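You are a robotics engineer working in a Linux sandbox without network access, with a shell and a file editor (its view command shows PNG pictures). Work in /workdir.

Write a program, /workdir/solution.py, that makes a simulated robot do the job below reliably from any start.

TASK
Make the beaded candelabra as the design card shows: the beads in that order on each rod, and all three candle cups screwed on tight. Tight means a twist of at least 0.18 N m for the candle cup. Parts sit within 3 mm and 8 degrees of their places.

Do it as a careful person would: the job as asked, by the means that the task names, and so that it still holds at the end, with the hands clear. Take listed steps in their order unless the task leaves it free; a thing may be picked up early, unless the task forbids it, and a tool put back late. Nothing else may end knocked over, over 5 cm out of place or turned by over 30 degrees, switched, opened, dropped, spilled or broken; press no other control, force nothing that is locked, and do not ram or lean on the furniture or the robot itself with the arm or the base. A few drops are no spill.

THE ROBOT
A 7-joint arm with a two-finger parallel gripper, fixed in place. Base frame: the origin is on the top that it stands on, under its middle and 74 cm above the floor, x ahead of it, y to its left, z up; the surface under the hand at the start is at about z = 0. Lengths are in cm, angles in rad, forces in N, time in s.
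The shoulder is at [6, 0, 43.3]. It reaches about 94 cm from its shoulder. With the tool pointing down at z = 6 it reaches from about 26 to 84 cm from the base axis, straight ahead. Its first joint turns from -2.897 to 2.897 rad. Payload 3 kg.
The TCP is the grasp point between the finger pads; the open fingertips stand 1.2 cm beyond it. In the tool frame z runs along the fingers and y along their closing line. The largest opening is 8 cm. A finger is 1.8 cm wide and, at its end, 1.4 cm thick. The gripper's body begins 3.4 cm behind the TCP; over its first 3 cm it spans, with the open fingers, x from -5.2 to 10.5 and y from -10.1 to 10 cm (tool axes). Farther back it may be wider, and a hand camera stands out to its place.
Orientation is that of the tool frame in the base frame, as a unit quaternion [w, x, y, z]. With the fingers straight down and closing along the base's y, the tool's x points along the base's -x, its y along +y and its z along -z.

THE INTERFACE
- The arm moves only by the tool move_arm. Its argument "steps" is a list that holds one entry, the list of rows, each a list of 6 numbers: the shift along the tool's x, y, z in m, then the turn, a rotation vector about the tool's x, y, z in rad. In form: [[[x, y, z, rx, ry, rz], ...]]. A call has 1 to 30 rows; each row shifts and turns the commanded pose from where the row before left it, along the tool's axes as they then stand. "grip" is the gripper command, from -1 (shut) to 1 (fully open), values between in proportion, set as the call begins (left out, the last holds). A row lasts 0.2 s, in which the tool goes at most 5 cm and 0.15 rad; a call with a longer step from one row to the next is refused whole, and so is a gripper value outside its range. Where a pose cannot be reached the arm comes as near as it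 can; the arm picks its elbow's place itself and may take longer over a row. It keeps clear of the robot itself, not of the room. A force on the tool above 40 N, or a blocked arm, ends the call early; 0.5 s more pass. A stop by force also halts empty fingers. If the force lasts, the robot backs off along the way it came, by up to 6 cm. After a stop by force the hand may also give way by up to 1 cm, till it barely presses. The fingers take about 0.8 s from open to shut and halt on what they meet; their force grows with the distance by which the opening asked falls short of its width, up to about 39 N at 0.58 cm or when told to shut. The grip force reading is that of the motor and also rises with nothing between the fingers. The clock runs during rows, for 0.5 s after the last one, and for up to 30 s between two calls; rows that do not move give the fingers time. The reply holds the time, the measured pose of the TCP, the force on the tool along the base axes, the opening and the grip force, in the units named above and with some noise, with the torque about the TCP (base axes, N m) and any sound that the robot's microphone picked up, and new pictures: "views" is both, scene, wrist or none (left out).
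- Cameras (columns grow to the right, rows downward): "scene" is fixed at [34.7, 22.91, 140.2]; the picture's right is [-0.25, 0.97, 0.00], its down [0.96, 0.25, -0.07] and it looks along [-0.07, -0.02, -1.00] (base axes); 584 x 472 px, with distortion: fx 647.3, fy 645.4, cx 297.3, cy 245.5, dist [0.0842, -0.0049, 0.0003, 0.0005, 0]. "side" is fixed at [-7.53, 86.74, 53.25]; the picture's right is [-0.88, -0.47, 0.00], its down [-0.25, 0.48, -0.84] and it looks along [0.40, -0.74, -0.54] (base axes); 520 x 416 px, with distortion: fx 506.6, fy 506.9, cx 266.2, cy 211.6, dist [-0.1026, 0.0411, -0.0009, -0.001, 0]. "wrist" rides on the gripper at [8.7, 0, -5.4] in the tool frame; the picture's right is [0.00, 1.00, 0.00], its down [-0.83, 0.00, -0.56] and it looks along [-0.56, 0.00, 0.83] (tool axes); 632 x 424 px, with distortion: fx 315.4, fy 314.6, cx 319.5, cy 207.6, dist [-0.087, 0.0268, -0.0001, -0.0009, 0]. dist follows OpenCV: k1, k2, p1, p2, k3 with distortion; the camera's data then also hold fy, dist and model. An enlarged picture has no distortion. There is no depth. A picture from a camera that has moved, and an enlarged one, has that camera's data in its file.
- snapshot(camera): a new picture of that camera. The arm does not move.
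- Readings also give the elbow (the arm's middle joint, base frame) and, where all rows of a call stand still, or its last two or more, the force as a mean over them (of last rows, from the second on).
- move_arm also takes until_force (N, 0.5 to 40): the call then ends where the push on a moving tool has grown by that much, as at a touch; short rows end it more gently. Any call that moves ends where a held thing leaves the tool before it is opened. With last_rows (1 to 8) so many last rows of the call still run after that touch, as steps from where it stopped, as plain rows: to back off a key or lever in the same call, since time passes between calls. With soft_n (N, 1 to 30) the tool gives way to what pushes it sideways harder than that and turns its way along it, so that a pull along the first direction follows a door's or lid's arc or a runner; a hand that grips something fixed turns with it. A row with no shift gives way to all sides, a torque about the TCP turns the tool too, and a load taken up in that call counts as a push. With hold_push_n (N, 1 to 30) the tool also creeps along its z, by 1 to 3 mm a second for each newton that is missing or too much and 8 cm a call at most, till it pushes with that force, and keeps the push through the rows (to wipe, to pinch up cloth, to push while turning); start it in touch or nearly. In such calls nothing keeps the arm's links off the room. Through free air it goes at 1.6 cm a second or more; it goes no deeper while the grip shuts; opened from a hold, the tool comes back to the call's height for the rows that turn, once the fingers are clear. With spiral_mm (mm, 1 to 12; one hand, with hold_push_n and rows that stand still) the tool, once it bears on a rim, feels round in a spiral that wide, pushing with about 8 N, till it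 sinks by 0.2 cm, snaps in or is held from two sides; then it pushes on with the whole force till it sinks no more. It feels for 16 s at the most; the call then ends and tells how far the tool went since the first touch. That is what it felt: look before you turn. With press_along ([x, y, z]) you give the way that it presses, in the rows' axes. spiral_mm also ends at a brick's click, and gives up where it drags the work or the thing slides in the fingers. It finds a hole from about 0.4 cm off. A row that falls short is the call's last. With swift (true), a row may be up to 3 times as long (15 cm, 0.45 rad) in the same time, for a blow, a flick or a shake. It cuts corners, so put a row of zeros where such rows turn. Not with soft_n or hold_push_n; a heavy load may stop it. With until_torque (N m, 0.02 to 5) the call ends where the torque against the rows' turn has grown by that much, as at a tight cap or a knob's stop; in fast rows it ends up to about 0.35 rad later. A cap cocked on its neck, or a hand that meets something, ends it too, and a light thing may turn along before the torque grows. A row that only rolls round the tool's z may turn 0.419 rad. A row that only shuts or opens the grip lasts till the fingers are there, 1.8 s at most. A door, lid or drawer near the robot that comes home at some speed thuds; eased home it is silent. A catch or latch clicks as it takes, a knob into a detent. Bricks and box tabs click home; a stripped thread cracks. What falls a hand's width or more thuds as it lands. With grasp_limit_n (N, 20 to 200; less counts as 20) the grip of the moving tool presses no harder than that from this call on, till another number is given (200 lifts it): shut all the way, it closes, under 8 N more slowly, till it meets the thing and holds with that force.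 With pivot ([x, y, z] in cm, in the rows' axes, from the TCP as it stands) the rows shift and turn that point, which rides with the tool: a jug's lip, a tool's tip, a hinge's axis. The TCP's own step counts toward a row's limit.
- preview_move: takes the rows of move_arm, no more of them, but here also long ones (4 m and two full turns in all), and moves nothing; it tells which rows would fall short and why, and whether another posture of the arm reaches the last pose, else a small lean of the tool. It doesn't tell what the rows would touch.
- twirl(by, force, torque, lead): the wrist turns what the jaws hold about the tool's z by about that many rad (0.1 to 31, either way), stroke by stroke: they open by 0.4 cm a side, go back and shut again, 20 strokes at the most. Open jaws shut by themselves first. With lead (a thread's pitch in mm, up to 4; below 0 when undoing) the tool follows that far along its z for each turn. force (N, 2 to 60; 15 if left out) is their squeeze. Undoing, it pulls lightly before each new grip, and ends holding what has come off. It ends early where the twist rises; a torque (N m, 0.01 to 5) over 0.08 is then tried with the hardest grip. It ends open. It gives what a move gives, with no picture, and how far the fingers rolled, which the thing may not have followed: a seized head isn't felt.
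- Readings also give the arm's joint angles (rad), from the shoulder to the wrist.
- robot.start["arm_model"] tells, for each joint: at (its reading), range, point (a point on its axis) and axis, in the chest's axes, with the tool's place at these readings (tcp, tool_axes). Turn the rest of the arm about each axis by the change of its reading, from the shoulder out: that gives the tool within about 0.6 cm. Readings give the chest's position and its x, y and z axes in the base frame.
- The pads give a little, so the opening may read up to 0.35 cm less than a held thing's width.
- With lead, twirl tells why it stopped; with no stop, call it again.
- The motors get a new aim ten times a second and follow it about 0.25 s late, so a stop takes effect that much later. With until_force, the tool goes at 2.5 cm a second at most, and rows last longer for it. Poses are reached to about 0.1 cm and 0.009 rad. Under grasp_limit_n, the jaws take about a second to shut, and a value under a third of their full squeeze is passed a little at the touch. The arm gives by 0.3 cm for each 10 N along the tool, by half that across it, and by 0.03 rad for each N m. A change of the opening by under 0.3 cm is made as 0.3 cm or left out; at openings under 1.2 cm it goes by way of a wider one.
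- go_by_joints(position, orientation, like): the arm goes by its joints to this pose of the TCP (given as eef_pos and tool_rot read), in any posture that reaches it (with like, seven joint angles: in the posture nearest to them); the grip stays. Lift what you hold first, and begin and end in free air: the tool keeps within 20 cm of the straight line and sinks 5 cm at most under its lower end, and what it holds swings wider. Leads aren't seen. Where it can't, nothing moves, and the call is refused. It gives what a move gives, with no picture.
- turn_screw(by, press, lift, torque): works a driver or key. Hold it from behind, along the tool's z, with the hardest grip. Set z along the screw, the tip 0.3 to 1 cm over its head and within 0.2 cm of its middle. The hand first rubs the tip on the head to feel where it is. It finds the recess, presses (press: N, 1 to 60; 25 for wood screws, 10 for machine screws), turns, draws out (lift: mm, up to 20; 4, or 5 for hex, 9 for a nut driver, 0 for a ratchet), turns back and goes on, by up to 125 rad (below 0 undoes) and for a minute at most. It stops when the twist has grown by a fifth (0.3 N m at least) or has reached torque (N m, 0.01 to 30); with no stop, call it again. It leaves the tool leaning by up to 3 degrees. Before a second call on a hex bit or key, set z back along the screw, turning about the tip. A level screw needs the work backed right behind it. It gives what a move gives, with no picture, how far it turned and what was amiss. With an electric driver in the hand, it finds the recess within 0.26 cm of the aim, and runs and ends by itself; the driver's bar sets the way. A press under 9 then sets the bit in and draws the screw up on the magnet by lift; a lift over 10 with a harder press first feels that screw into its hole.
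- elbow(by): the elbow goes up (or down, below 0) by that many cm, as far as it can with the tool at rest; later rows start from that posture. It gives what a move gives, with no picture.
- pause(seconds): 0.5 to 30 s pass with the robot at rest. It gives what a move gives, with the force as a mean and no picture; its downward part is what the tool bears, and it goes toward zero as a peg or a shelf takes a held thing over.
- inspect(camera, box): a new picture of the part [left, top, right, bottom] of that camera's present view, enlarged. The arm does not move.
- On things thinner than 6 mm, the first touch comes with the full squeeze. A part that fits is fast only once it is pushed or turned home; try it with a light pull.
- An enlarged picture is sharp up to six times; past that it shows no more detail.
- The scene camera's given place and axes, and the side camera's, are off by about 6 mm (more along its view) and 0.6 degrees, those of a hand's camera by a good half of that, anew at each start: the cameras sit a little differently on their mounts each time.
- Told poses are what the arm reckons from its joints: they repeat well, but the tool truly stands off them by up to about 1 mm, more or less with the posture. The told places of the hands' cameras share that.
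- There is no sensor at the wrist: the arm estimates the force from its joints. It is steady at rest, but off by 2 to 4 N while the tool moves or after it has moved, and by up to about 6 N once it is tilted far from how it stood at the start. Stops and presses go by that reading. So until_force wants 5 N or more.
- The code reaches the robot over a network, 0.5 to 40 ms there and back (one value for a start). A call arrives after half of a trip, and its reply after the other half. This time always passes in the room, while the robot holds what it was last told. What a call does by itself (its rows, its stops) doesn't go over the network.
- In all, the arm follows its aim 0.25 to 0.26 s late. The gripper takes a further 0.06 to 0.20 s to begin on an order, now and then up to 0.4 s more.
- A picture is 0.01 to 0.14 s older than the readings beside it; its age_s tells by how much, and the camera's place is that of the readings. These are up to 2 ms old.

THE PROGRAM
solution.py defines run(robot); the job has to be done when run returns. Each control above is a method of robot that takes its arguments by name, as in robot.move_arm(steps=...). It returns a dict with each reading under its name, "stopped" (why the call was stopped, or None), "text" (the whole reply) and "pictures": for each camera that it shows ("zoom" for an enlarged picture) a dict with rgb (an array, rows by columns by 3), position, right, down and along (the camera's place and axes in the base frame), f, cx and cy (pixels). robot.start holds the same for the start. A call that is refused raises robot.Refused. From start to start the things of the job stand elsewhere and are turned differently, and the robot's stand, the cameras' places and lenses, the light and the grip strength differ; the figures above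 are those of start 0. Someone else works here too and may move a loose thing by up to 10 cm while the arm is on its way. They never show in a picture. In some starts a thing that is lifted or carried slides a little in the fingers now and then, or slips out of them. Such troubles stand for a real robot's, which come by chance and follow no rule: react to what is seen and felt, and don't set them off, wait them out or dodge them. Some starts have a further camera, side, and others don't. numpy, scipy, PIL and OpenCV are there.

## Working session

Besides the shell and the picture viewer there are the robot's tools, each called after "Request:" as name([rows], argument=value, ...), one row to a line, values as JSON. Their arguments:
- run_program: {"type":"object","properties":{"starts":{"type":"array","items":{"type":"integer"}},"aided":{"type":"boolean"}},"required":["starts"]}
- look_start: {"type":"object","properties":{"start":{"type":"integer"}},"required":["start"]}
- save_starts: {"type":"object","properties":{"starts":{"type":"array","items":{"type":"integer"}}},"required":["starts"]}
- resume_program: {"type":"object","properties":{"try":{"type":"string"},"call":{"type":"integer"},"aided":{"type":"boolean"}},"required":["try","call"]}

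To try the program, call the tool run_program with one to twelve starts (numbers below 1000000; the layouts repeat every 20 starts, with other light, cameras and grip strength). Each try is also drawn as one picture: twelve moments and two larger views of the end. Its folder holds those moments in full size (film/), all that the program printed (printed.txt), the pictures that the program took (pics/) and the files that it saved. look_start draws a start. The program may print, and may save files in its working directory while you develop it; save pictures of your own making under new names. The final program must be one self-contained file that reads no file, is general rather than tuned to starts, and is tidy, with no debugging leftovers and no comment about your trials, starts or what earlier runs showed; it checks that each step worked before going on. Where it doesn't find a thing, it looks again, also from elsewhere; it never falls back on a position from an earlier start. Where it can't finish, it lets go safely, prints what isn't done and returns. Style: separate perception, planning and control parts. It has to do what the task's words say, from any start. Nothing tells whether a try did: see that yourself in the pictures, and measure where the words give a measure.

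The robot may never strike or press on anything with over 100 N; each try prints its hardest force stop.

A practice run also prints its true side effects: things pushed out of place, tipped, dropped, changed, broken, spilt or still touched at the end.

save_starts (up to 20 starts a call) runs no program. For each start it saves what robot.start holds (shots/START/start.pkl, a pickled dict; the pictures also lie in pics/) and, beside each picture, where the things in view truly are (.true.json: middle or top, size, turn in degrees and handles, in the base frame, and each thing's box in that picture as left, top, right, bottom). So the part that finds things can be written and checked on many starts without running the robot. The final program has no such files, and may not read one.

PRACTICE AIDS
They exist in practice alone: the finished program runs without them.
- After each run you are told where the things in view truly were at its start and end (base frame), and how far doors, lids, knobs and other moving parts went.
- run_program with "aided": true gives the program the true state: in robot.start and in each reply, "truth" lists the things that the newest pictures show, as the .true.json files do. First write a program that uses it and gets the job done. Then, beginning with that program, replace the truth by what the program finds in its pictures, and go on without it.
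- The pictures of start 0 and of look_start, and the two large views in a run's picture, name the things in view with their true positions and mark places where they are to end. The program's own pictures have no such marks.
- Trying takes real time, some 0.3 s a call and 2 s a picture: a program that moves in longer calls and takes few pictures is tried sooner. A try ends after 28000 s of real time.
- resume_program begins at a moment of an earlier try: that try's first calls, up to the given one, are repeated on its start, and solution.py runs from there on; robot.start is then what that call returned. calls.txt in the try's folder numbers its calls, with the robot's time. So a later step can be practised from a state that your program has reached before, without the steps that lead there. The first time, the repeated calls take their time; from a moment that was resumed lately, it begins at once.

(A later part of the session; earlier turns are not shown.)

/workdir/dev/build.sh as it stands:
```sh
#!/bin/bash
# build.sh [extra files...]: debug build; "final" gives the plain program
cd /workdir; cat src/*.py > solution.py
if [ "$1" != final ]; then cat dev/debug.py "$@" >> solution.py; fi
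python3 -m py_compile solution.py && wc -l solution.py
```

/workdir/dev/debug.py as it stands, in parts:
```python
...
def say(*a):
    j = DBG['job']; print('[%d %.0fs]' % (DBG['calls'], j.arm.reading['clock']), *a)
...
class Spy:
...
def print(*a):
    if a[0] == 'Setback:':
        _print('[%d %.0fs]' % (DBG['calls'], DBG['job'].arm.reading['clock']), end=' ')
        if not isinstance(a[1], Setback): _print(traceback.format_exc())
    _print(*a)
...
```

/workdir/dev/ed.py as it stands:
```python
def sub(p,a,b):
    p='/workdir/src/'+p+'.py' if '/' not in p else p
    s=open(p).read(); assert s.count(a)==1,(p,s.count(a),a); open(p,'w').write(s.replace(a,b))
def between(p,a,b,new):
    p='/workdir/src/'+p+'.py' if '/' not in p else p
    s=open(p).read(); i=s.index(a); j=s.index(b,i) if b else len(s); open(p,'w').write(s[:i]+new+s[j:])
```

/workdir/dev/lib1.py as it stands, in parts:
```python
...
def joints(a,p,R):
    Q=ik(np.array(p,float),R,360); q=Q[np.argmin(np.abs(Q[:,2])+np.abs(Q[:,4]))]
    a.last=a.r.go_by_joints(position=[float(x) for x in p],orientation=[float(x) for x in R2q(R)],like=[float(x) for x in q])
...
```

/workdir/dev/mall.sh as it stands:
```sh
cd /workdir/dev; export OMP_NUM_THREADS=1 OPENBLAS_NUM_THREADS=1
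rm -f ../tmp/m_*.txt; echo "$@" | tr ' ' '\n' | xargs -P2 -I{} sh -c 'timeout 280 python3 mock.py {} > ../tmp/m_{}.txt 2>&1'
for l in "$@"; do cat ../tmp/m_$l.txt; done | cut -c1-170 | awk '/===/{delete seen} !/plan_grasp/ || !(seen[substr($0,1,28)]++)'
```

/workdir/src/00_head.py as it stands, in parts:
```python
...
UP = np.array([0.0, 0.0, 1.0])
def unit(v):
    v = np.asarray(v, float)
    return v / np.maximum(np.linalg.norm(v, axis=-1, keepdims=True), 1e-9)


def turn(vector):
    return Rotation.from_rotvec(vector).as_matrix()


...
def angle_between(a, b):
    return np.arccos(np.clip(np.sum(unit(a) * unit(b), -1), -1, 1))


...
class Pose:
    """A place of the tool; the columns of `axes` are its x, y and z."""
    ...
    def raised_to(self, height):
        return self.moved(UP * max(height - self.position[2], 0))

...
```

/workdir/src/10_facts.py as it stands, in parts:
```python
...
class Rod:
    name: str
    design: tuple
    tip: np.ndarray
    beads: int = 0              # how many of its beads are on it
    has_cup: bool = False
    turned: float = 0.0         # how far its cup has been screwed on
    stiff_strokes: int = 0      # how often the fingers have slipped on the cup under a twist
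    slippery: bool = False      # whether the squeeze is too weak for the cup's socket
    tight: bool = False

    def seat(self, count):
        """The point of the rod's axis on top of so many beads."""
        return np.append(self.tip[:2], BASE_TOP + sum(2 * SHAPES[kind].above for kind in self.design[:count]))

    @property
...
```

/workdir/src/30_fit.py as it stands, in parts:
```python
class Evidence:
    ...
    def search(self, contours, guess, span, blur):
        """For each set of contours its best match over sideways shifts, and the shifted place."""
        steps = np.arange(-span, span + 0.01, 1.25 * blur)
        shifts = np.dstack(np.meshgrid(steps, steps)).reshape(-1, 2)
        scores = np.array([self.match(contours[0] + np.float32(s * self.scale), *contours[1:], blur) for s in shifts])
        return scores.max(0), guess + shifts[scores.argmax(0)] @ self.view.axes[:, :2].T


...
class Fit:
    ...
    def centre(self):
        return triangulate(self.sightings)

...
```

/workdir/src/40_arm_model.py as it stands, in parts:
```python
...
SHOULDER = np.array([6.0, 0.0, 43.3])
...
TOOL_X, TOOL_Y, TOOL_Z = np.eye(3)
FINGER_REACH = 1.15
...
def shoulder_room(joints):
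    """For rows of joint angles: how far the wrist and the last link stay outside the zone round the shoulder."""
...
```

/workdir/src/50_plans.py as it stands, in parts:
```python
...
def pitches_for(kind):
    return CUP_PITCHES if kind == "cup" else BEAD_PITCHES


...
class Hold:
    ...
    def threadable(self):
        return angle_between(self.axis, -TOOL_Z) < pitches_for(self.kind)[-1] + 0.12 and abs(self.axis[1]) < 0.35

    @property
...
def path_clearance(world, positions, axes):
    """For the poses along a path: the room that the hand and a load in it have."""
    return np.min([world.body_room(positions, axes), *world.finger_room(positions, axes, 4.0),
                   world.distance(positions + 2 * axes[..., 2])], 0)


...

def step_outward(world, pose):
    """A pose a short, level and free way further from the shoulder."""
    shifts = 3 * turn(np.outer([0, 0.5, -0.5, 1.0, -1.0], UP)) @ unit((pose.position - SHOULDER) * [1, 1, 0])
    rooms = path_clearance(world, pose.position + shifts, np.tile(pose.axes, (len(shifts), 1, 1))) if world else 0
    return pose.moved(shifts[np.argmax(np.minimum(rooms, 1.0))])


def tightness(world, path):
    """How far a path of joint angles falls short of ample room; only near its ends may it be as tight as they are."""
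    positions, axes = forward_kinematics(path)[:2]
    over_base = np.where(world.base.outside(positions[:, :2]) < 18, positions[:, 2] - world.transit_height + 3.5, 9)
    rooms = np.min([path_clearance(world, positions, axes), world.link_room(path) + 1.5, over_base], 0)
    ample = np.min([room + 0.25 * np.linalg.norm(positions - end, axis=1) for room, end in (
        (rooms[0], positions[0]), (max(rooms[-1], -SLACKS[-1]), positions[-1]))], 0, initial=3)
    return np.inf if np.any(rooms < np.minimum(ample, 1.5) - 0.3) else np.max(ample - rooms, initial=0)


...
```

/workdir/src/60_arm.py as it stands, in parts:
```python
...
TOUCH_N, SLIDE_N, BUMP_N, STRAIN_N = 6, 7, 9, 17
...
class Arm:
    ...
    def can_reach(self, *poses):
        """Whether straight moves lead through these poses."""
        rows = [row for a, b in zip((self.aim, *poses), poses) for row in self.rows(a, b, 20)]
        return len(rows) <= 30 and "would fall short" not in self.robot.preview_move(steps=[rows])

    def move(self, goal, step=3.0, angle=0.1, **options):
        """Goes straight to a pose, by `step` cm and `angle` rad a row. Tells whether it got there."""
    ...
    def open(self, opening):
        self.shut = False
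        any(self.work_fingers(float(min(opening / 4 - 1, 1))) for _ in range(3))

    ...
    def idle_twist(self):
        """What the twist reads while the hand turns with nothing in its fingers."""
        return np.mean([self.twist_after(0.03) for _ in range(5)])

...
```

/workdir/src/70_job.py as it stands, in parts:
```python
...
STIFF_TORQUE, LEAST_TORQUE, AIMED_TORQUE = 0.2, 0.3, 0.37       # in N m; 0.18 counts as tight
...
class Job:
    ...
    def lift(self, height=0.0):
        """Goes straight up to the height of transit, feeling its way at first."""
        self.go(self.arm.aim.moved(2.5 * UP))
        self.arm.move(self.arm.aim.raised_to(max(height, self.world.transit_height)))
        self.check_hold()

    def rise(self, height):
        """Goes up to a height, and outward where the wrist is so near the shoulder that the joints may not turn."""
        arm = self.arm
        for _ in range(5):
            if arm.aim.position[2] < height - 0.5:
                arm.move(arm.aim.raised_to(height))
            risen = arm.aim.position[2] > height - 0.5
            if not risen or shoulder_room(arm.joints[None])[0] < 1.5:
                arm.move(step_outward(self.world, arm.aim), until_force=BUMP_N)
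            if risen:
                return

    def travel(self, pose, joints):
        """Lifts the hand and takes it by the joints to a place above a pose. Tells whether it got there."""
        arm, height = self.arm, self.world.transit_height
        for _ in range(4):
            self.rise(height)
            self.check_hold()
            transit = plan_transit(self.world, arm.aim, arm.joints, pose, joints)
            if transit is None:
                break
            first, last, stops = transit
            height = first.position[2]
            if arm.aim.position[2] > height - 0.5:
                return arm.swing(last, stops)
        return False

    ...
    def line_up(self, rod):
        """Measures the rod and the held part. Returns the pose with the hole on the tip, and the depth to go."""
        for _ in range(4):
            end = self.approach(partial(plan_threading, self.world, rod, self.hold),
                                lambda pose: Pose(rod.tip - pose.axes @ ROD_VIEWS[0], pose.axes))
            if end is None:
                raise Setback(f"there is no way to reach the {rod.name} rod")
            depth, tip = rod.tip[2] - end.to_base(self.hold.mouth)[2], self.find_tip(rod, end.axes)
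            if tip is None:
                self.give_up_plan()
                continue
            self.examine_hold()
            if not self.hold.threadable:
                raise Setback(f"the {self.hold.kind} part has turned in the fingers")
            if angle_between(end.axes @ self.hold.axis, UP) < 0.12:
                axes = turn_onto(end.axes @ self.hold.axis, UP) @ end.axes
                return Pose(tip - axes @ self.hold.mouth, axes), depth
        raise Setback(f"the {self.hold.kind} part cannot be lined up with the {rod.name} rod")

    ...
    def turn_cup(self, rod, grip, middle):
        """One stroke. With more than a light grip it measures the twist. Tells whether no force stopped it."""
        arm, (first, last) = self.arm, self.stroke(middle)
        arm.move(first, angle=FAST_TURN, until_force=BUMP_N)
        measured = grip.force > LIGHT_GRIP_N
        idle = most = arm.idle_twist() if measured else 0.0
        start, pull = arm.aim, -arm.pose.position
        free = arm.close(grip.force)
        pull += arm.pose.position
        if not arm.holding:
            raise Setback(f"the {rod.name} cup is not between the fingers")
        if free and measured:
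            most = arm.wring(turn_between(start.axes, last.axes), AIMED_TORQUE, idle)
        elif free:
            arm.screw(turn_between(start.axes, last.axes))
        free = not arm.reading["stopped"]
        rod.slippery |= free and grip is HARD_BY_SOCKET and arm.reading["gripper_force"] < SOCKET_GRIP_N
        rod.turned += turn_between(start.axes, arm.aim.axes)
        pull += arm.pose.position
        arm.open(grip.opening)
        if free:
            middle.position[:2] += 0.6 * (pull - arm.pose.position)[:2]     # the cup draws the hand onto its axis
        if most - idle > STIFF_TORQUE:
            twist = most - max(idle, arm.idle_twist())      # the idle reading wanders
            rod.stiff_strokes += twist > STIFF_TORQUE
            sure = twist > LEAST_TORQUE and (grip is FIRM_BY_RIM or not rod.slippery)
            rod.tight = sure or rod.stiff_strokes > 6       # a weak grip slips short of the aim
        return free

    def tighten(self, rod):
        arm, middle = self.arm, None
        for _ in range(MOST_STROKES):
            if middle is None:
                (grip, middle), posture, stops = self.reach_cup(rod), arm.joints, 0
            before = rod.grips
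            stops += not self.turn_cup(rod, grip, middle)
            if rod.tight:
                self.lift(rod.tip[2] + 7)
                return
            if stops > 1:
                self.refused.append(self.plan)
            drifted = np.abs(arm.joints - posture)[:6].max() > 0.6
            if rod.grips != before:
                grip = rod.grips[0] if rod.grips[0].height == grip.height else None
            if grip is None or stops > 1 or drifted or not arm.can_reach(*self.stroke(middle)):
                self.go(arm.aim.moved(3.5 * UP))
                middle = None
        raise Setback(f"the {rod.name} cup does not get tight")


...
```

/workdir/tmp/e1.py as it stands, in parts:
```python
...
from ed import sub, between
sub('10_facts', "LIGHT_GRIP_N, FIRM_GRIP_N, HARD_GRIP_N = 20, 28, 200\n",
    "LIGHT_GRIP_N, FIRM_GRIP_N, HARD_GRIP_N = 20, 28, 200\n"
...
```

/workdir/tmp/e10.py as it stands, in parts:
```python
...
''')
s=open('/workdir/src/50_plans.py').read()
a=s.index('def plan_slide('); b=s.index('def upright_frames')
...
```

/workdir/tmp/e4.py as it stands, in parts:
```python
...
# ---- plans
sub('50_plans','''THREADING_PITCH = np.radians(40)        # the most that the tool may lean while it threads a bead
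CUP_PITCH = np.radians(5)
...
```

```bash
cd /workdir; cat > tmp/thr.py <<'EOF'
import re, glob
n = 0
for f in sorted(glob.glob('runs/0[234]*_start*/printed.txt')):
    if not re.search('/(027|031|032|040|026|034|039)_', f): continue
    L = open(f).read().split('\n'); kind = None; seq = []; hold = ''; sc = ''
    for l in L:
        m = re.search(r'==== fetch (\w+)', l)
        if m or 'Setback' in l:
            if seq:
                n += 1
                if len(seq) > 1 or seq[0][0] == 'F' or 'not to be seen' in l: print(f[5:16], kind, seq, 'hold', hold, sc, l[-45:] if 'not to be seen' in l else '')
            seq = []
            if m: kind = m.group(1)
        m = re.search(r'creep (\w)\w+ left \[.* (-?[\d.]+) *\] of (-[\d.]+)', l)
        if m and kind != 'cup': seq.append((m.group(1), float(m.group(2)), float(m.group(3))))
        m = re.search(r'\] hold (\[.*?\] \[.*?\])', l)
        if m and not seq: hold = m.group(1); sc = last
        m = re.search(r'fit .* sc (\S+)', l)
        if m: last = m.group(1)
print(n)
EOF
python3 tmp/thr.py
```

```text
027_start23 gold [('F', -0.77, -2.6)] hold [0.1  0.01 0.74] [ 0.02 -0.   -1.  ] 2.22 
027_start23 green [('F', 0.03, -2.6), ('F', -1.66, -2.6)] hold [ 0.03 -0.02  0.23] [ 0.07  0.05 -1.  ] 1.57 
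027_start23 gold [('F', -0.04, -1.65), ('F', -0.6, -1.65)] hold [ 0.11 -0.03  0.81] [ 0.02  0.   -1.  ] 2.25 
027_start30 gold [('F', -0.18, -2.6), ('T', -2.45, -2.6)] hold [-0.01  0.02  0.82] [ 0.02 -0.   -1.  ] 2.26 
027_start30 green [('F', -0.97, -2.6)] hold [0.02 0.08 0.41] [ 0. -0. -1.] 1.64 
027_start31 gold [('F', -0.15, -2.6), ('T', -2.57, -2.6)] hold [0.11 0.01 1.05] [ 0.01  0.01 -1.  ] 2.27 
027_start31 purple [('F', 0.0, -2.6), ('F', -1.19, -2.6)] hold [-0.04  0.05  0.91] [-0.44 -0.02 -0.9 ] 1.04 
027_start31 purple [('F', -1.35, -2.6)] hold [-0.03  0.04  0.76] [ 0.15  0.   -0.99] 1.79 
027_start31 gold [('F', -0.18, -1.65), ('T', -1.56, -1.65)] hold [ 0.14 -0.01  0.78] [ 0.02  0.   -1.  ] 2.29 
027_start32 purple [('F', -0.89, -2.6)] hold [0.06 0.06 0.79] [-0.07 -0.03 -1.  ] 1.48 
027_start33 gold [('F', -0.13, -1.65), ('T', -1.51, -1.65)] hold [-0.    0.    0.71] [ 0.02 -0.   -1.  ] 2.22 
027_start33 purple [('F', -2.38, -2.6)] hold [ 0.07 -0.02  0.8 ] [ 0.2  -0.01 -0.98] 1.70 
027_start34 blue [('F', -2.47, -2.6)] hold [-0.03  0.1   0.34] [ 0.09  0.   -1.  ] 2.00 
027_start34 gold [('F', -2.39, -2.6)] hold [ 0.05 -0.01  0.84] [ 0.03  0.   -1.  ] 2.27 
027_start34 gold [('F', -1.54, -2.6)] hold [-0.21  0.1   0.86] [ 0.11 -0.02 -0.99] 2.26 
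027_start34 purple [('F', -1.45, -2.6)] hold [0.01 0.13 0.92] [ 0.33  0.03 -0.94] 1.71 
027_start34 gold [('F', -0.75, -1.65)] hold [0.34 0.09 0.88] [-0.07 -0.01 -1.  ] 2.30 
027_start36 gold [('F', -2.13, -2.6)] hold [ 0.08 -0.02  0.9 ] [ 0.13 -0.02 -0.99] 2.34 
027_start36 green [('F', -1.47, -2.6)] hold [ 0.02 -0.06  0.27] [ 0.19  0.01 -0.98] 1.56 
027_start37 gold [('F', -1.52, -2.6)] hold [-0.   -0.01  0.9 ] [ 0.02  0.03 -1.  ] 2.25 
027_start37 purple [('F', -0.4, -2.6), ('T', -2.45, -2.6)] hold [-0.03  0.1   0.88] [ 0.13 -0.02 -0.99] 1.64 
027_start37 gold [('F', -1.11, -1.65)] hold [0.04 0.08 0.81] [ 0.02  0.   -1.  ] 2.23 
027_start38 gold [('F', -0.28, -1.65), ('T', -1.56, -1.65)] hold [ 0.   -0.01  0.83] [ 0.02 -0.   -1.  ] 2.30 
027_start38 gold [('F', -0.9, -2.6)] hold [0.02 0.02 0.87] [ 0.02 -0.01 -1.  ] 2.30 
027_start38 green [('F', -1.96, -2.6)] hold [-0.11  0.01  0.98] [-0.37 -0.07 -0.93] 0.94 
027_start39 blue [('F', -0.21, -2.6), ('T', -2.54, -2.6)] hold [ 0.08 -0.01  0.33] [ 0.09  0.01 -1.  ] 1.88 
027_start42 blue [('F', -0.22, -2.6), ('T', -2.59, -2.6)] hold [0.01 0.03 0.3 ] [-0.01  0.01 -1.  ] 1.75 
027_start42 gold [('F', -0.15, -1.65), ('T', -1.66, -1.65)] hold [-0.01  0.    0.86] [ 0.02 -0.   -1.  ] 1.99 
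027_start42 blue [('F', -0.2, -2.6), ('F', -2.62, -2.6)] hold [-0.16 -0.02  0.87] [ 0.35 -0.   -0.94] 1.81 
027_start42 purple [('F', -1.1, -2.6)] hold [0.05 0.11 0.76] [-0.07 -0.03 -1.  ] 1.29 
032_start40 blue [('F', -1.53, -2.6)] hold [-0.31  0.03  0.81] [-0.33  0.03 -0.94] 1.41 
032_start40 purple [('F', -1.52, -2.6)] hold [0.05 0.06 0.87] [ 0.28  0.01 -0.96] 1.72 
032_start43 gold [('F', -1.09, -2.6)] hold [0.01 0.   0.82] [ 0.02 -0.01 -1.  ] 2.18 
032_start43 gold [('F', -2.29, -2.6)] hold [ 0.07 -0.03  0.77] [ 0.02 -0.   -1.  ] 2.08 
032_start43 purple [('F', -1.5, -2.6)] hold [0.09 0.09 0.85] [ 0.12  0.   -0.99] 1.78 
032_start44 teal [('F', 0.08, -2.6), ('F', 0.1, -2.6), ('F', -0.1, -2.6), ('F', -0.06, -2.6), ('F', -0.05, -2.6)] hold [-0.19  0.1   0.87] [-0.3   0.06 -0.95] 1.16 
032_start44 gold [('F', -0.22, -2.6), ('T', -2.54, -2.6)] hold [ 0.01 -0.02  0.84] [ 0.02 -0.01 -1.  ] 2.32 
032_start44 purple [('F', -1.05, -2.6)] hold [0.09 0.   0.84] [ 0.1  -0.04 -0.99] 1.79 
032_start46 gold [('F', -0.71, -2.6)] hold [-0.17 -0.03  0.93] [-0.29  0.   -0.96] 1.91 
032_start48 teal [('F', -0.12, -2.6), ('T', -2.5, -2.6)] hold [-0.02 -0.02  0.72] [-0.16  0.   -0.99] 1.72 
032_start48 gold [('F', -0.99, -2.6)] hold [0.03 0.09 0.79] [ 0.03  0.   -1.  ] 2.25 
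032_start48 teal [('F', -1.86, -2.6)] hold [-0.05  0.04  0.3 ] [ 0.1  -0.01 -1.  ] 1.61 
032_start48 blue [('F', 0.02, -2.6), ('F', -0.03, -2.6), ('T', -2.58, -2.6)] hold [-0.68 -0.03  0.49] [-0.42  0.04 -0.91] 0.88 
032_start48 gold [('F', -0.7, -2.6)] hold [ 0.08 -0.02  0.78] [ 0.02  0.   -1.  ] 2.06 
032_start48 green [('F', -0.17, -2.6), ('F', -0.08, -2.6), ('F', -0.12, -2.6), ('T', -2.49, -2.6)] hold [-0.05  0.07  0.55] [-0.3  -0.1  -0.95] 1.14 
032_start48 purple [('F', -1.54, -2.6)] hold [-0.04  0.04  0.79] [ 0.11 -0.01 -0.99] 1.68 
032_start51 gold [('F', -0.19, -2.6), ('T', -2.51, -2.6)] hold [0.07 0.08 0.84] [ 0.02  0.   -1.  ] 2.27 
032_start51 purple [('F', -0.13, -2.6), ('F', -0.15, -2.6), ('F', -0.08, -2.6), ('F', -0.7, -2.6)] hold [-0.    0.09  0.95] [-0.41  0.01 -0.91] 1.10 
032_start53 gold [('F', -1.79, -2.6)] hold [-0.55  0.    0.95] [ 0.51 -0.02 -0.86] 2.29 
032_start53 gold [('F', -0.46, -2.6), ('F', -0.55, -2.6)] hold [-0.24 -0.03  1.1 ] [ 0.12  0.09 -0.99] 2.41 
032_start53 green [('F', -2.12, -2.6)] hold [ 0.01 -0.03  0.36] [ 0.21  0.03 -0.98] 1.54 
032_start53 gold [('F', -0.14, -1.65), ('T', -1.69, -1.65)] hold [ 0.07 -0.03  0.84] [ 0.21  0.01 -0.98] 2.34 
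032_start55 teal [('F', -1.77, -2.6)] hold [ 0.03 -0.03  0.38] [-0.06 -0.01 -1.  ] 1.62 
032_start55 gold [('F', -0.19, -1.65), ('T', -1.6, -1.65)] hold [ 0.12 -0.02  0.88] [-0.07 -0.   -1.  ] 2.09 
032_start55 gold [('F', -1.69, -2.6)] hold [0.09 0.04 0.9 ] [ 0.02 -0.01 -1.  ] 2.12 
032_start56 gold [('F', -0.26, -2.6), ('F', -1.62, -2.6)] hold [0.03 0.04 0.77] [ 0.02 -0.01 -1.  ] 2.21 
032_start56 green [('F', -1.59, -2.6)] hold [ 0.06 -0.08  0.45] [ 0.13 -0.1  -0.99] 1.43 
032_start56 purple [('F', -1.42, -2.6)] hold [ 0.05 -0.01  0.85] [ 0.28  0.   -0.96] 1.72 
032_start57 teal [('F', -1.51, -2.6)] hold [-0.06  0.03  0.59] [ 0.19 -0.01 -0.98] 1.62 
032_start57 gold [('F', -0.25, -2.6), ('T', -2.52, -2.6)] hold [0.02 0.08 0.83] [ 0.02  0.   -1.  ] 2.23 
032_start57 blue [('F', -1.55, -2.6)] hold [0.02 0.07 0.35] [ 0. -0. -1.] 1.76 
032_start57 purple [('F', -0.2, -2.6), ('T', -2.55, -2.6)] hold [0.05 0.03 0.86] [ 0.11  0.   -0.99] 1.83 
032_start57 gold [('F', -1.51, -1.65)] hold [0.05 0.08 0.83] [ 0.02  0.   -1.  ] 2.26 
032_start59 gold [('F', -0.1, -2.6), ('T', -2.52, -2.6)] hold [-0.01  0.07  0.83] [ 0.02 -0.01 -1.  ] 2.11 
032_start59 gold [('F', -0.16, -2.6), ('T', -2.5, -2.6)] hold [-0.32  0.01  0.88] [ 0.11  0.   -0.99] 2.10 
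032_start59 purple [('F', -0.86, -2.6)] hold [0.03 0.04 0.88] [ 0.41  0.02 -0.91] 1.76 
032_start59 gold [('F', -0.77, -1.65)] hold [-0.33  0.02  0.79] [ 0.1   0.01 -0.99] 2.26 
032_start62 gold [('F', -0.18, -2.6), ('T', -2.65, -2.6)] hold [-0.09 -0.01  0.81] [ 0.01  0.   -1.  ] 2.19 
032_start62 green [('F', -1.08, -2.6)] hold [ 0.12 -0.    0.7 ] [ 0.33  0.02 -0.94] 1.53 
034_start43 gold [('F', -0.64, -2.6)] hold [ 0.06 -0.04  0.74] [ 0.02 -0.   -1.  ] 2.15 
034_start43 purple [('F', -1.5, -2.6)] hold [ 0.04 -0.05  0.87] [ 0.14 -0.   -0.99] 1.71 
034_start43 gold [('F', -0.14, -1.65), ('F', -1.43, -1.65)] hold [ 0.09 -0.01  0.79] [ 0.02 -0.01 -1.  ] 2.26 
034_start55 gold [('F', -2.11, -2.6)] hold [0.14 0.02 0.8 ] [ 0.02 -0.   -1.  ] 2.20 
034_start55 gold [('F', -0.7, -1.65)] hold [0.04 0.07 0.83] [-0.07  0.01 -1.  ] 2.04 
034_start57 gold [('F', -0.66, -1.65)] hold [ 0.02 -0.02  0.86] [ 0.02  0.01 -1.  ] 2.03 
039_start35 teal [('F', -1.26, -2.6)] hold [-0.04 -0.01  0.23] [-0.  0. -1.] 1.73 
039_start53 gold [('F', -0.76, -1.65)] hold [0.03 0.06 0.89] [ 0.02  0.02 -1.  ] 2.24 
040_start41 gold [('F', -0.29, -2.6), ('F', -0.58, -2.6)] hold [-0.21  0.04  1.31] [-0.35  0.02 -0.94] 1.18 ead is not to be seen on the second outer rod
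040_start41 gold [('F', -0.15, -1.65), ('T', -1.61, -1.65)] hold [0.08 0.01 0.83] [ 0.02 -0.   -1.  ] 2.33 
040_start45 teal [('F', -1.87, -2.6)] hold [-0.09  0.03  0.34] [-0.11 -0.01 -0.99] 1.72 
040_start45 blue [('F', -0.13, -2.6), ('T', -2.58, -2.6)] hold [-0.07  0.03  0.28] [-0.08 -0.01 -1.  ] 1.85 
040_start45 gold [('F', -0.19, -1.65), ('F', -1.63, -1.65)] hold [-0.35  0.04  0.81] [ 0.02  0.   -1.  ] 2.25 
040_start45 gold [('F', -0.73, -2.6)] hold [-0.07  0.01  0.84] [ 0.02  0.   -1.  ] 2.08 
040_start45 purple [('F', -0.12, -2.6), ('T', -2.52, -2.6)] hold [ 0.12 -0.06  0.8 ] [ 0.1  -0.04 -0.99] 1.79 
040_start45 blue [('F', -1.54, -2.6)] hold [0.04 0.08 0.63] [ 0.09  0.01 -1.  ] 1.97 
040_start45 gold [('F', -0.12, -1.65), ('T', -1.57, -1.65)] hold [-0.06  0.03  1.  ] [ 0.02 -0.   -1.  ] 2.35 
040_start47 gold [('F', -0.6, -2.6)] hold [-0.    0.06  0.73] [ 0.02 -0.01 -1.  ] 2.23 
040_start47 purple [('F', -1.07, -2.6)] hold [0.1  0.02 0.79] [ 0.13 -0.   -0.99] 1.73 
040_start50 blue [('F', -0.25, -2.6), ('T', -2.58, -2.6)] hold [-0.07 -0.05  0.39] [ 0.09 -0.01 -1.  ] 2.05 
040_start50 green [('F', -1.36, -2.6)] hold [-0.08 -0.05  0.63] [ 0.09  0.01 -1.  ] 1.65 
040_start52 teal [('F', -1.7, -2.6)] hold [-0.07 -0.03  0.26] [ 0.1  -0.01 -0.99] 1.49 
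040_start52 gold [('F', -0.12, -1.65), ('T', -1.58, -1.65)] hold [ 0.09 -0.02  0.82] [ 0.12 -0.   -0.99] 2.20 
040_start52 gold [('F', -0.26, -2.6), ('T', -2.53, -2.6)] hold [0.06 0.07 0.98] [ 0.11 -0.   -0.99] 2.22 
040_start52 purple [('F', -0.24, -2.6), ('F', -1.48, -2.6)] hold [0.12 0.03 0.78] [-0.07 -0.04 -1.  ] 1.53 
040_start52 gold [('F', -0.16, -1.65), ('T', -1.64, -1.65)] hold [ 0.05 -0.03  0.93] [-0.08  0.   -1.  ] 2.24 
040_start54 gold [('F', -1.16, -2.6)] hold [0.12 0.05 0.93] [-0.07  0.   -1.  ] 2.27 
040_start54 green [('F', -1.81, -2.6)] hold [-0.07  0.08  0.88] [-0.3   0.08 -0.95] 1.36 
040_start58 gold [('F', -0.18, -1.65), ('T', -1.54, -1.65)] hold [0.08 0.07 0.95] [ 0.02  0.   -1.  ] 2.25 
040_start58 green [('F', -2.16, -2.6)] hold [0.   0.08 0.39] [ 0.1  -0.01 -0.99] 1.51 
040_start58 purple [('F', -1.04, -2.6)] hold [0.08 0.02 0.8 ] [ 0.11 -0.   -0.99] 1.81 
040_start58 blue [('F', -1.46, -2.6)] hold [-0.39  0.05  0.55] [-0.3  -0.03 -0.95] 0.95 
040_start58 purple [('F', -0.92, -2.6)] hold [0.06 0.02 0.83] [ 0.1  -0.03 -0.99] 1.59 
040_start58 gold [('F', -0.64, -1.65)] hold [-0.05  0.1   0.78] [ 0.02 -0.   -1.  ] 2.30 
040_start60 gold [('F', -0.67, -1.65)] hold [ 0.07 -0.04  0.91] [-0.07  0.   -1.  ] 2.35 
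040_start60 gold [('F', -1.52, -1.65)] hold [ 0.08 -0.02  0.84] [ 0.01 -0.   -1.  ] 2.28 
040_start63 gold [('F', -0.75, -2.6)] hold [-0.01 -0.03  0.73] [ 0.02 -0.   -1.  ] 2.01 
040_start63 blue [('F', -2.61, -2.6)] hold [-0.05  0.05  0.34] [ 0.09  0.02 -1.  ] 2.06 
040_start63 gold [('F', -1.24, -1.65)] hold [0.06 0.06 0.89] [ 0.02 -0.   -1.  ] 2.23 
040_start63 green [('F', -0.29, -2.6), ('F', -1.62, -2.6)] hold [-0.08  0.01  0.38] [ 0.14 -0.02 -0.99] 1.55 
040_start66 gold [('F', -1.55, -2.6)] hold [0.11 0.07 0.83] [ 0.02 -0.   -1.  ] 2.11 
040_start66 gold [('F', -0.14, -1.65), ('T', -1.59, -1.65)] hold [0.07 0.06 0.79] [ 0.02 -0.01 -1.  ] 2.20 
040_start73 gold [('F', -0.12, -1.65), ('T', -1.6, -1.65)] hold [-0.   -0.01  0.77] [ 0.02 -0.01 -1.  ] 2.21 
040_start73 gold [('F', -1.52, -2.6)] hold [ 0.04 -0.04  0.87] [ 0.02 -0.   -1.  ] 2.21 
040_start73 purple [('F', -1.23, -2.6)] hold [0.01 0.12 0.74] [ 0.21 -0.01 -0.98] 1.82 
040_start73 gold [('F', -1.49, -1.65)] hold [-0.06  0.04  0.81] [ 0.2  -0.01 -0.98] 2.29 
574
```

```bash
cd /workdir; python3 - <<'EOF'
import re, glob
n=0
for f in sorted(glob.glob('runs/0[234]*_start*/printed.txt')):
    if not re.search('/(027|031|032|040|026|034|039)_', f): continue
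    L=open(f).read().split('\n')
    for i,l in enumerate(L):
        m = re.search(r'\] hold \[(.*?)\]', l)
        if m:
            n+=1
            z=float(m.group(1).split()[2])
            if z>1.12: print(f[5:16], L[i-1].split()[4], L[i-1].split('sc')[1][:5], l[:110], '|', L[i+1][:50])
print(n)
EOF
for s in 54 63 73; do echo == $s; grep -B7 -A1 'left the tool' runs/040_start$s/printed.txt | grep -v plan_ | cut -c1-170; done
```

```text
027_start38 blue  1.08 [623 692s] hold [-0.4  -0.01  1.22] [-0.87 -0.   -0.5 ] was [-0.01  0.05  0.88] [-0.37  0.01 -0.93] gap 2.3 | [623 692s] Setback: the blue part has turned in th
040_start41 gold  1.03 [455 523s] hold [-0.17  0.01  1.4 ] [-0.4   0.12 -0.91] was [0.27 0.   0.81] [-0.59 -0.   -0.81] gap 2.15 | [455 523s] plan_threading [37.02 23.55  9.45] yaw 
040_start41 gold  1.18 [472 540s] hold [-0.21  0.04  1.31] [-0.35  0.02 -0.94] was [-0.17  0.01  1.4 ] [-0.4   0.12 -0.91] gap 2.15 | [476 547s] creep False left [-0.03 -0.01 -0.29] of
1434
== 54
[289 339s] d029 fit gold n1 c [ 37.2  -10.08   1.32] d [-0.02  0.41  0.07] ax [0.01 0.04 1.  ] sc 2.28 0.5s
[294 346s] d030 fit gold n2 c [ 37.2  -10.08   1.28] d [0.02 0.01 0.03] ax [0.02 0.01 1.  ] sc 1.94 0.6s
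[297 351s] creep True left [-0.07  0.05  0.06] of 0.00 F [-1.1, 3.4, 0.8] tilt 0.002
[299 353s] !! move_arm [37.11, -10.04, 3.61] [-0.5, 1.5, -1.6] 0.65 ['stopped in row 3: the held thing left the tool; the commanded pose is now the measured one']
[300 355s] Setback: the gold part has left the fingers
--
[1187 1389s] d126 fit cup n1 c [42.81 34.53  3.26] d [-0.44 -0.22  0.16] ax [-0.01 -0.01  1.  ] sc 3.01 0.6s
[1192 1396s] d127 fit cup n2 c [42.85 34.56  3.12] d [-0.03 -0.01  0.01] ax [-0.01 -0.01  1.  ] sc 3.08 0.6s
[1195 1401s] creep True left [ 0.01 -0.03 -0.08] of 0.00 F [1.8, 1.6, 0.9] tilt 0.005
[1198 1403s] !! move_arm [42.83, 34.59, 7.27] [-1.0, 1.6, -1.7] 1.26 ['stopped in row 2: the held thing left the tool; the commanded pose is now the measured one']
[1198 1404s] Setback: the hand was stopped on its way: stopped in row 2: the held thing left the tool; the commanded pose is now the measured one
== 63
[807 915s] d104 fit gold n2 c [ 22.03 -36.05   0.89] d [-0.01  0.01  0.  ] ax [ 0.02 -0.59  0.8 ] sc 1.51 0.6s
[810 921s] creep True left [0.01 0.   0.03] of 0.00 F [-0.1, -1.2, -0.7] tilt 0.006
[816 927s] d105 fit gold n1 c [ 22.11 -36.14  18.14] d [ 0.01 -0.09  0.09] ax [ 0.01 -0.6   0.8 ] sc 1.73 0.4s
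[816 927s] hold [ 0.57 -0.05  0.89] [-0.84 -0.01 -0.55] was [0.56 0.   0.87] [-0.83  0.01 -0.56] gap 2.18
[817 927s] !! go_by_joints [24.05, -34.05, 18.61] [0.1, -2.4, 0.7] 0.0 ['heard: thud', 'stopped: the held thing left the tool; the commanded pose is now the measured one'
[817 929s] Setback: the arm was stopped on its way: the held thing left the tool; the commanded pose is now the measured one
[898 992s] base [37.72  2.14] 86.1 sc 0.74 mount [ 0.01  0.13 -0.09 -0.    0.   -0.  ] cup(38,-22)0.95 cup(41,29)0.94 gold(14,-26)0.94 cup(40,36)0.91 9.5s
== 73
[687 840s] d094 fit green n1 c [45.16 49.61  1.28] d [0.16 0.11 0.03] ax [0.19 0.02 0.98] sc 1.93 0.5s
[692 848s] d095 fit green n2 c [45.15 49.62  1.43] d [0.01 0.01 0.04] ax [0.19 0.02 0.98] sc 1.96 0.5s
[695 853s] creep True left [ 0.01 -0.02  0.03] of 0.00 F [1.0, -3.1, -0.5] tilt 0.003
[698 856s] !! move_arm [45.25, 49.63, 5.68] [-0.6, -0.8, -0.4] 1.76 ['stopped in row 2: the held thing left the tool; the commanded pose is now the measured one']
[698 857s] Setback: the hand was stopped on its way: stopped in row 2: the held thing left the tool; the commanded pose is now the measured one
--
[980 1186s] d110 fit green n1 c [25.38 36.74  1.84] d [ 0.13 -0.26 -0.21] ax [0.02 0.03 1.  ] sc 1.86 0.5s
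[985 1194s] d111 fit green n2 c [25.38 36.78  2.05] d [-0.01  0.    0.01] ax [0.01 0.01 1.  ] sc 1.87 0.7s
[988 1199s] creep True left [-0.02  0.01  0.  ] of 0.00 F [1.8, -2.4, 0.9] tilt 0.002
[991 1202s] !! move_arm [25.34, 36.73, 6.44] [0.9, -0.7, -1.8] 1.66 ['stopped in row 2: the held thing left the tool; the commanded pose is now the measured one']
[991 1204s] Setback: the hand was stopped on its way: stopped in row 2: the held thing left the tool; the commanded pose is now the measured one
```

```bash
cd /workdir; cat > tmp/e2.py <<'EOF'
import sys; sys.path.insert(0, 'dev')
from ed import sub, between
s = open('src/50_plans.py').read()
a, b = s.index('def step_outward'), s.index('def tightness')
s = s[:a] + '''def sidesteps(world, pose):
    """Short level shifts and leans that take the wrist away from the shoulder, those with most room first."""
    ways = turn(np.outer([0, 0.7, -0.7, 1.4, -1.4], UP)) @ unit((pose.position - SHOULDER) * [1, 1, 0])
    positions = pose.position + np.concatenate([3 * ways, 0 * ways, 3 * ways])
    axes = turn(np.cross(UP, np.concatenate([0 * ways, 0.2 * ways, 0.2 * ways]))) @ pose.axes
    rooms = np.minimum(path_clearance(world, positions, axes), 1.0) if world else np.ones(len(axes))
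    return [Pose(positions[i], axes[i]) for i in np.argsort(-rooms, kind="stable") if rooms[i] > rooms.max() - 0.8]


''' + s[b:]
open('src/50_plans.py', 'w').write(s)
sub('50_plans', """        return angle_between(self.axis, -TOOL_Z) < pitches_for(self.kind)[-1] + 0.12 and abs(self.axis[1]) < 0.35
""", """        aligned = angle_between(self.axis, -TOOL_Z) < pitches_for(self.kind)[-1] + 0.12 and abs(self.axis[1]) < 0.35
        return aligned and self.centre[2] < FINGER_REACH + 0.1
""")
s = open('src/70_job.py').read()
a, b = s.index('    def rise(self'), s.index('    def travel(self')
s = s[:a] + '''    def sidestep(self, height):
        """Takes the wrist away from the shoulder, if it can to where the hand can rise to a height."""
        for top, pose in product((height, 0.0), sidesteps(self.world, self.arm.aim)):
            if self.arm.can_reach(pose, pose.raised_to(top)):
                self.arm.move(pose, until_force=BUMP_N)
                return

    def rise(self, height):
        """Goes up to a height, and aside where the wrist is so near the shoulder that the joints may not turn."""
        arm = self.arm
        for _ in range(5):
            if arm.aim.position[2] < height - 0.5:
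                arm.move(arm.aim.raised_to(height))
            risen = arm.aim.position[2] > height - 0.5
            if not risen or shoulder_room(arm.joints[None])[0] < 1.5:
                self.sidestep(height)
            if risen:
                return

''' + s[b:]
open('src/70_job.py', 'w').write(s)
sub('70_job', """            twist = most - max(idle, arm.idle_twist())      # the idle reading wanders
            rod.stiff_strokes += twist > STIFF_TORQUE
            sure = twist > LEAST_TORQUE and""", """            rod.twist = most - max(idle, arm.idle_twist())      # the idle reading wanders
            rod.stiff_strokes += rod.twist > STIFF_TORQUE
            sure = rod.twist > LEAST_TORQUE and""")
sub('70_job', """            if rod.tight:
                self.lift(""", """            if rod.tight:
                print(f"The {rod.name} cup is tight at a twist of {rod.twist:.2f} N m.")
                self.lift(""")
sub('70_job', 'part has turned in the fingers', 'part has shifted in the fingers')
sub('10_facts', "    stiff_strokes: int", "    twist: float = 0.0          # the twist last measured on its cup, in N m\n    stiff_strokes: int")
EOF
python3 tmp/e2.py; awk 'length>120' src/*.py; cat tmp/x_trap.py | head -30
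cat > tmp/x_trap3.py <<'EOF'


def run(robot):
    j = Job(Spy(robot)); say('start', j.arm.pose.position, j.arm.joints)
    j.rise(19.1); say('end', j.arm.pose.position, j.arm.joints, j.arm.pose.axes[:, 2], shoulder_room(j.arm.joints[None]))
    j.rise(25); say('end', j.arm.pose.position, j.arm.joints, j.arm.pose.axes[:, 2], shoulder_room(j.arm.joints[None]))
EOF
bash dev/build.sh tmp/x_trap3.py
```

```text
def work(j):
    a = j.arm
    def st(t): print(t, a.pose.position.round(1), a.joints.round(2), shoulder_room(a.joints[None]).round(1), (a.reading['stopped'] or '')[45:140])
    wrap(Arm, 'move', lambda *x, **k: st('moved'))
    j.rise(19); st('end')
Job.work = work
Job.let_go = lambda j: None
Job.left_to_do = lambda j: []
2205 solution.py
```

Request:
resume_program(try="040_start45", call=810)

```text
start 45: the program ran to its end; ended at 915 s after 24 calls; force stops 0; side effects: none; picture: runs/042_start45/film.png
truly, at the start (base frame, cm): candelabra base middle [34.5, 14.1, 7.5], turned -114.0 degrees; spacer bead middle [31.5, 42.0, 1.3], turned -84.0 degrees; round bead middle [26.5, 43.6, 2.1], turned 130.0 degrees; barrel bead middle [35.0, 48.0, 2.1], turned -137.0 degrees; spacer bead middle [32.1, 34.3, 1.3], turned 76.0 degrees; spacer bead middle [26.7, -16.9, 1.3], turned 94.0 degrees; round bead middle [29.8, -22.2, 2.1], turned -118.0 degrees; barrel bead middle [25.9, -6.6, 2.1], turned 174.0 degrees; spacer bead middle [41.6, -9.3, 1.3], turned 169.0 degrees; spacer bead middle [41.3, -21.6, 1.3], turned 119.0 degrees; round bead middle [18.0, 50.3, 1.3], turned -139.0 degrees; disc bead middle [25.8, -11.5, 1.4], turned 22.0 degrees; barrel bead middle [39.5, 33.2, 2.1], turned -121.0 degrees; disc bead middle [33.8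, -11.9, 1.4], turned -29.0 degrees; round bead middle [27.7, 35.5, 2.1], turned -79.0 degrees; spacer bead middle [33.4, -2.1, 0.5], turned 63.0 degrees
truly, at the end (base frame, cm): candelabra base middle [34.5, 14.1, 7.5], turned -114.0 degrees; spacer bead middle [38.0, 21.9, 3.1], turned -3.0 degrees; round bead middle [31.0, 6.3, 4.8], turned -60.0 degrees; barrel bead middle [34.6, 14.0, 8.4], turned 72.0 degrees; spacer bead middle [31.1, 6.3, 9.1], turned -162.0 degrees; spacer bead middle [34.5, 14.0, 13.7], turned -6.0 degrees; round bead middle [38.0, 21.8, 4.8], turned 4.0 degrees; barrel bead middle [38.0, 21.8, 7.3], turned -14.0 degrees; spacer bead middle [37.9, 21.8, 9.1], turned -132.0 degrees; spacer bead middle [34.6, 14.1, 3.0], turned -80.0 degrees; round bead middle [34.5, 14.0, 12.0], turned -173.0 degrees; disc bead middle [34.5, 14.1, 10.2], turned -37.0 degrees; barrel bead middle [31.1, 6.4, 7.3], turned 56.0 degrees; disc bead middle [34.6, 14.1, 6.5], turned 142.0 degrees; round bead middle [34.5, 14.1, 4.7], turned -122.0 degrees; spacer bead middle [31.1, 6.3, 3.1], turned 72.0 degrees
d; another posture of the arm reaches the last pose)']
[8 908s] !! preview_move None None None ["would fall short: row 1, 2, 3 (row 1: the arm would meet the robot's body; short by 0.0 cm and 0.105 rad; another posture of the arm reaches the last pose)"]
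[9 908s] !! preview_move None None None ['would fall short: row 1, 2, 3, 4 (row 1: joint 4 at its end (1 is at the shoulder); short by 0.0 cm and 0.07 rad; another posture of the arm reaches the last pose)']
[10 908s] !! preview_move None None None ['would fall short: row 4 (row 4: joint 4 at its end (1 is at the shoulder); short by 2.0 cm and 0.0 rad; another posture of the arm reaches the last pose)']
[11 908s] !! preview_move None None None ['would fall short: row 1, 2, 3, 4 (row 1: joint 4 at its end (1 is at the shoulder); short by 0.0 cm and 0.07 rad; another posture of the arm reaches the last pose)']
[12 908s] !! preview_move None None None ['would fall short: row 1, 2, 3, 4 (row 1: joint 4 at its end (1 is at the shoulder); short by 1.0 cm and 0.07 rad; another posture of the arm reaches the last pose)']
[13 908s] !! preview_move None None None ["would fall short: row 1, 2, 3 (row 1: the arm would meet the robot's body; short by 1.5 cm and 0.105 rad; another posture of the arm reaches the last pose)"]
[14 908s] !! preview_move None None None ['would fall short: row 1, 2, 3, 4 (row 1: joint 4 at its end (1 is at the shoulder); short by 1.0 cm and 0.07 rad; another posture of the arm reaches the last pose)']
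[15 908s] !! preview_move None None None ['would fall short: row 4 (row 4: joint 4 at its end (1 is at the shoulder); short by 1.5 cm and 0.0 rad; another posture of the arm reaches the last pose)']
[16 908s] !! preview_move None None None ['would fall short: row 1, 2, 3, 4 (row 1: joint 4 at its end (1 is at the shoulder); short by 1.0 cm and 0.07 rad; another posture of the arm reaches the last pose)']
[17 908s] !! preview_move None None None ["would fall short: row 1 (row 1: the arm would meet the robot's body; short by 3.0 cm and 0.0 rad; another posture of the arm reaches the last pose)"]
[20 910s] !! move_arm [33.88, 9.16, 16.14] [-0.8, -0.4, -0.7] 3.74 ["out of reach, approached as far as the arm can: row 1 (row 1: the arm would meet the robot's body; short by 1.5 cm and 0.0 rad)"]
[23 914s] end [36.7  10.07 19.11] [-1.77  0.1   1.95  2.98 -0.39  0.15 -0.33] [ 0.05  0.05 -1.  ] [2.35]
[24 915s] end [36.7   9.99 24.96] [-2.11  0.45  2.21  2.96 -0.72  0.5  -0.11] [ 0.06  0.05 -1.  ] [2.59]
```

```bash
cd /workdir; bash dev/build.sh final; python3 -m pyflakes solution.py 2>&1 | head; python3 - <<'EOF'
import re, ast
s = open('/workdir/solution.py').read(); t = ast.parse(s)
names = set()
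for n in ast.walk(t):
    if isinstance(n, (ast.FunctionDef, ast.ClassDef)): names.add(n.name)
for n in t.body:
    if isinstance(n, ast.Assign):
        for x in ast.walk(n):
            if isinstance(x, ast.Name) and isinstance(x.ctx, ast.Store): names.add(x.id)
    if isinstance(n, (ast.Import, ast.ImportFrom)):
        for a in n.names: names.add(a.asname or a.name)
print('unused:', [n for n in sorted(names) if len(re.findall(r'\b' + n + r'\b', s)) < 2])
EOF
grep -n -i -E 'trial|earlier|debug|truth|open\(|pickle|layout|\bruns?\b|start [0-9]' solution.py | grep -v -E 'arm\.open|self\.run|def open' | cut -c1-150; grep -n 'print(' solution.py | cut -c1-140; timeout 560 bash dev/mall.sh 5 2 | grep -E 'left|Setback|Error|Trace' | cut -c1-160
```

```text
2118 solution.py
python3.13: No module named pyflakes
unused: []
103:    """A turned part. Heights run along its axis from its middle, where it is gripped."""
444:        trials = pose + rng.normal(0, size, (120, 3)) * [1, 1, 0.1]
445:        cos, sin = np.cos(trials[:, 2:]), np.sin(trials[:, 2:])
447:            [trials[:, :1] + cos * p[:, 0] - sin * p[:, 1], trials[:, 1:2] + sin * p[:, 0] + cos * p[:, 1]], -1)))
449:        pose = trials[np.argsort(-np.mean(inside - beyond, 1))[:8]].mean(0)
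684:    """Improves a guess by ever closer random trials. Returns it with its score."""
688:            trials = start + rng.normal(0, size, (90, len(spread))) @ spread
689:            trials[0] = start
690:            scores = score(trials, blur)
691:            start = trials[np.argsort(-scores)[:6]].mean(0)
697:    def score(trials, blur):
698:        return evidence.match(*evidence.part_contours(shape, trials[:, :3], unit(trials[:, 3:])), blur)
1442:    def run(self, rows, **options):
2110:def run(robot):
1630:                print("Setback:", setback)
1647:                    print("Setback:", setback)
2096:                print(f"The {rod.name} cup is tight at a twist of {rod.twist:.2f} N m.")
2116:        print("Setback:", setback)
2118:    print("Not done: " + "; ".join(undone) if undone else "The candelabra is complete.")
5 left [] calls 1264 sim 1408 cpu 13 [26.7 26.7 26.7] far 58 swings 161
2 left [] calls 1376 sim 1505 cpu 100 [26.7 26.7 27.4] far 59 swings 172
```

```bash
cd /workdir; grep -h -E '#|"""' src/20_views.py src/25_survey.py src/30_fit.py src/50_plans.py | grep -v '====' | sed -E 's/^[^#"]*//' | cut -c1-130
```

```text
# Perception
"""A picture with the pose and lens of its camera."""
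"""The image's values at the pixels, zero outside."""
"""Logarithms of red over green and of green over blue, which shading leaves alone."""
"""Tells the colours apart, with the camera's colour cast taken from the table top."""
"""For each colour, how surely each pixel has it, from 0 to 1."""
# the hand stays this near the shoulder's axis while it looks over the table
"""Points as (column, row) of the maps of the table."""
"""The part of a whole hand picture that the open fingers leave free."""
"""The error of the hand camera's told pose, and the points in space that were matched.
"""
"""Whole hand pictures from several places, laid over each other on level planes."""
"""Where the cells of a level plane fall in a picture, and whether they show in it."""
"""For each colour its mean over the pictures, on the level plane of that height."""
"""Grey rectangles of a known size, by their inside against a band around them."""
"""Moves a rectangle till its sides lie on the steps in the map."""
"""Round spots of a part's colour and size, best first. Weak ones may be something else."""
"""The leaning design card: a point of its foot, its level axes, its slope and its extent."""
"""How far points lie beyond the card's left or right edge; negative between them."""
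"""Whether points lie under or behind the card, or up to so far ahead of it."""
"""The sloping plane that holds most of the matched points above the parts."""
"""Heights of all that is neither table, slab nor part, carved out by the rays that reach those."""
"""Broad stretches that show no top or lie behind the card, and that the hand has not passed over."""
"""The edges in one enlarged picture and, for a part, where its colour is."""
"""Edge directions and colour, smoothed over `blur` cm."""
"""Short lines in space as pixels with normals."""
"""Pixels, normals and weights of a part's outline and rings, and the outline's length."""
"""The same for the end of a rod: its dome, its sides and both edges of its thread."""
"""How well contours lie on edges, and how well the outline encloses the colour."""
"""For each set of contours its best match over sideways shifts, and the shifted place."""
"""Improves a guess by ever closer random trials. Returns it with its score."""
"""Improves a part's middle and axis, given as six numbers, on one picture."""
"""The point that suits pairs of camera place and seen point, and a known height."""
"""The angle between two axes; a bead is the same either way up."""
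"""A part as the pictures show it."""
"""The middle, with its distance from the camera taken from an expected place if the picture agrees."""
"""Finds a part near a guess, with its axis near one of those given; in doubt, near the likely one."""
"""A sighting of a rod's tip near where it is thought to be, with its score."""
# how the tool may lean against a hole
# the cost of a step for which there is no plan
# how far the hand turns either way while it screws a cup on
# how far the hand may enter the clutter's hull, tried in turn
# the most that a joint turns in one call
# detours of the joints
# where the camera sights a tip, in the tool frame
"""How a part sits between the fingers, in the tool frame. The axis points toward the wrist."""
"""The lower end of its hole."""
"""A pose to come down to from above, and the joint angles with which to set out."""
# for a slide: how far the hand goes on from there
"""A cost that grows from nothing at ample room and is infinite below the least."""
"""How awkward rows of joint angles are."""
"""The best joint angles above a pose from which the arm can sink to it, and their cost."""
"""The cheapest of many poses, counting the room for the hand and the posture of the arm."""
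"""The plan that enters the clutter's hull no further than it must."""
"""Tool axes that close on a part across its hole or, where it lies on its side, any way."""
"""The best way to grip a part: at best so that it can be threaded at once, at the costs `onward`."""
# leaning that way hides the hole from the camera
"""How awkward it would be to grip a bead that lay so."""
"""Level unit vectors, evenly all the way round."""
"""Tool axes turned about the upright in steps of so many degrees."""
"""A pose at the height of transit in which the tool points at a place."""
"""A pose that points at a part from the height of transit, if possible with the axes for gripping it."""
"""The shifts along which a bead is free to slide, each with the cost of gripping it at their end."""
"""Poses in which the shut fingers bear on a bead once it lies flat, at best on its middle, and their costs."""
"""The pose in which to press on a bead, with the shift that draws it to a better place."""
"""Tool axes, all the way round, with which a held part stands upright."""
"""The cost of the room that the hand has at both ends of a screwing stroke."""
"""The pose in which to let go of a part on a rod."""
"""For each pitch at which the rod's next part may be held: the cost of threading it."""
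"""The pose about which the hand turns to screw a cup on."""
"""Level places on or near the mats with room round them, the best first."""
"""The pose in which to put a part on a free spot: upright or else lying so that the next grip can right it."""
"""For the poses along a path: the room that the hand and a load in it have."""
"""Joint angles from the first stop through the others, with no joint turning more than a step between two."""
"""The joint angles after a straight rise to a height, or None if the arm cannot follow all the way."""
"""Short level shifts and leans that take the wrist away from the shoulder, those with most room first."""
"""How far a path of joint angles falls short of ample room; only near its ends may it be as tight as they are."""
"""Joint angles from the first to the last, which leave the even way by a bulge in the middle."""
"""The poses above start and goal between which the joints can turn freely and the angles on the way, or None."""
"""Two arcs of places from which the hand camera sees the whole table."""
```

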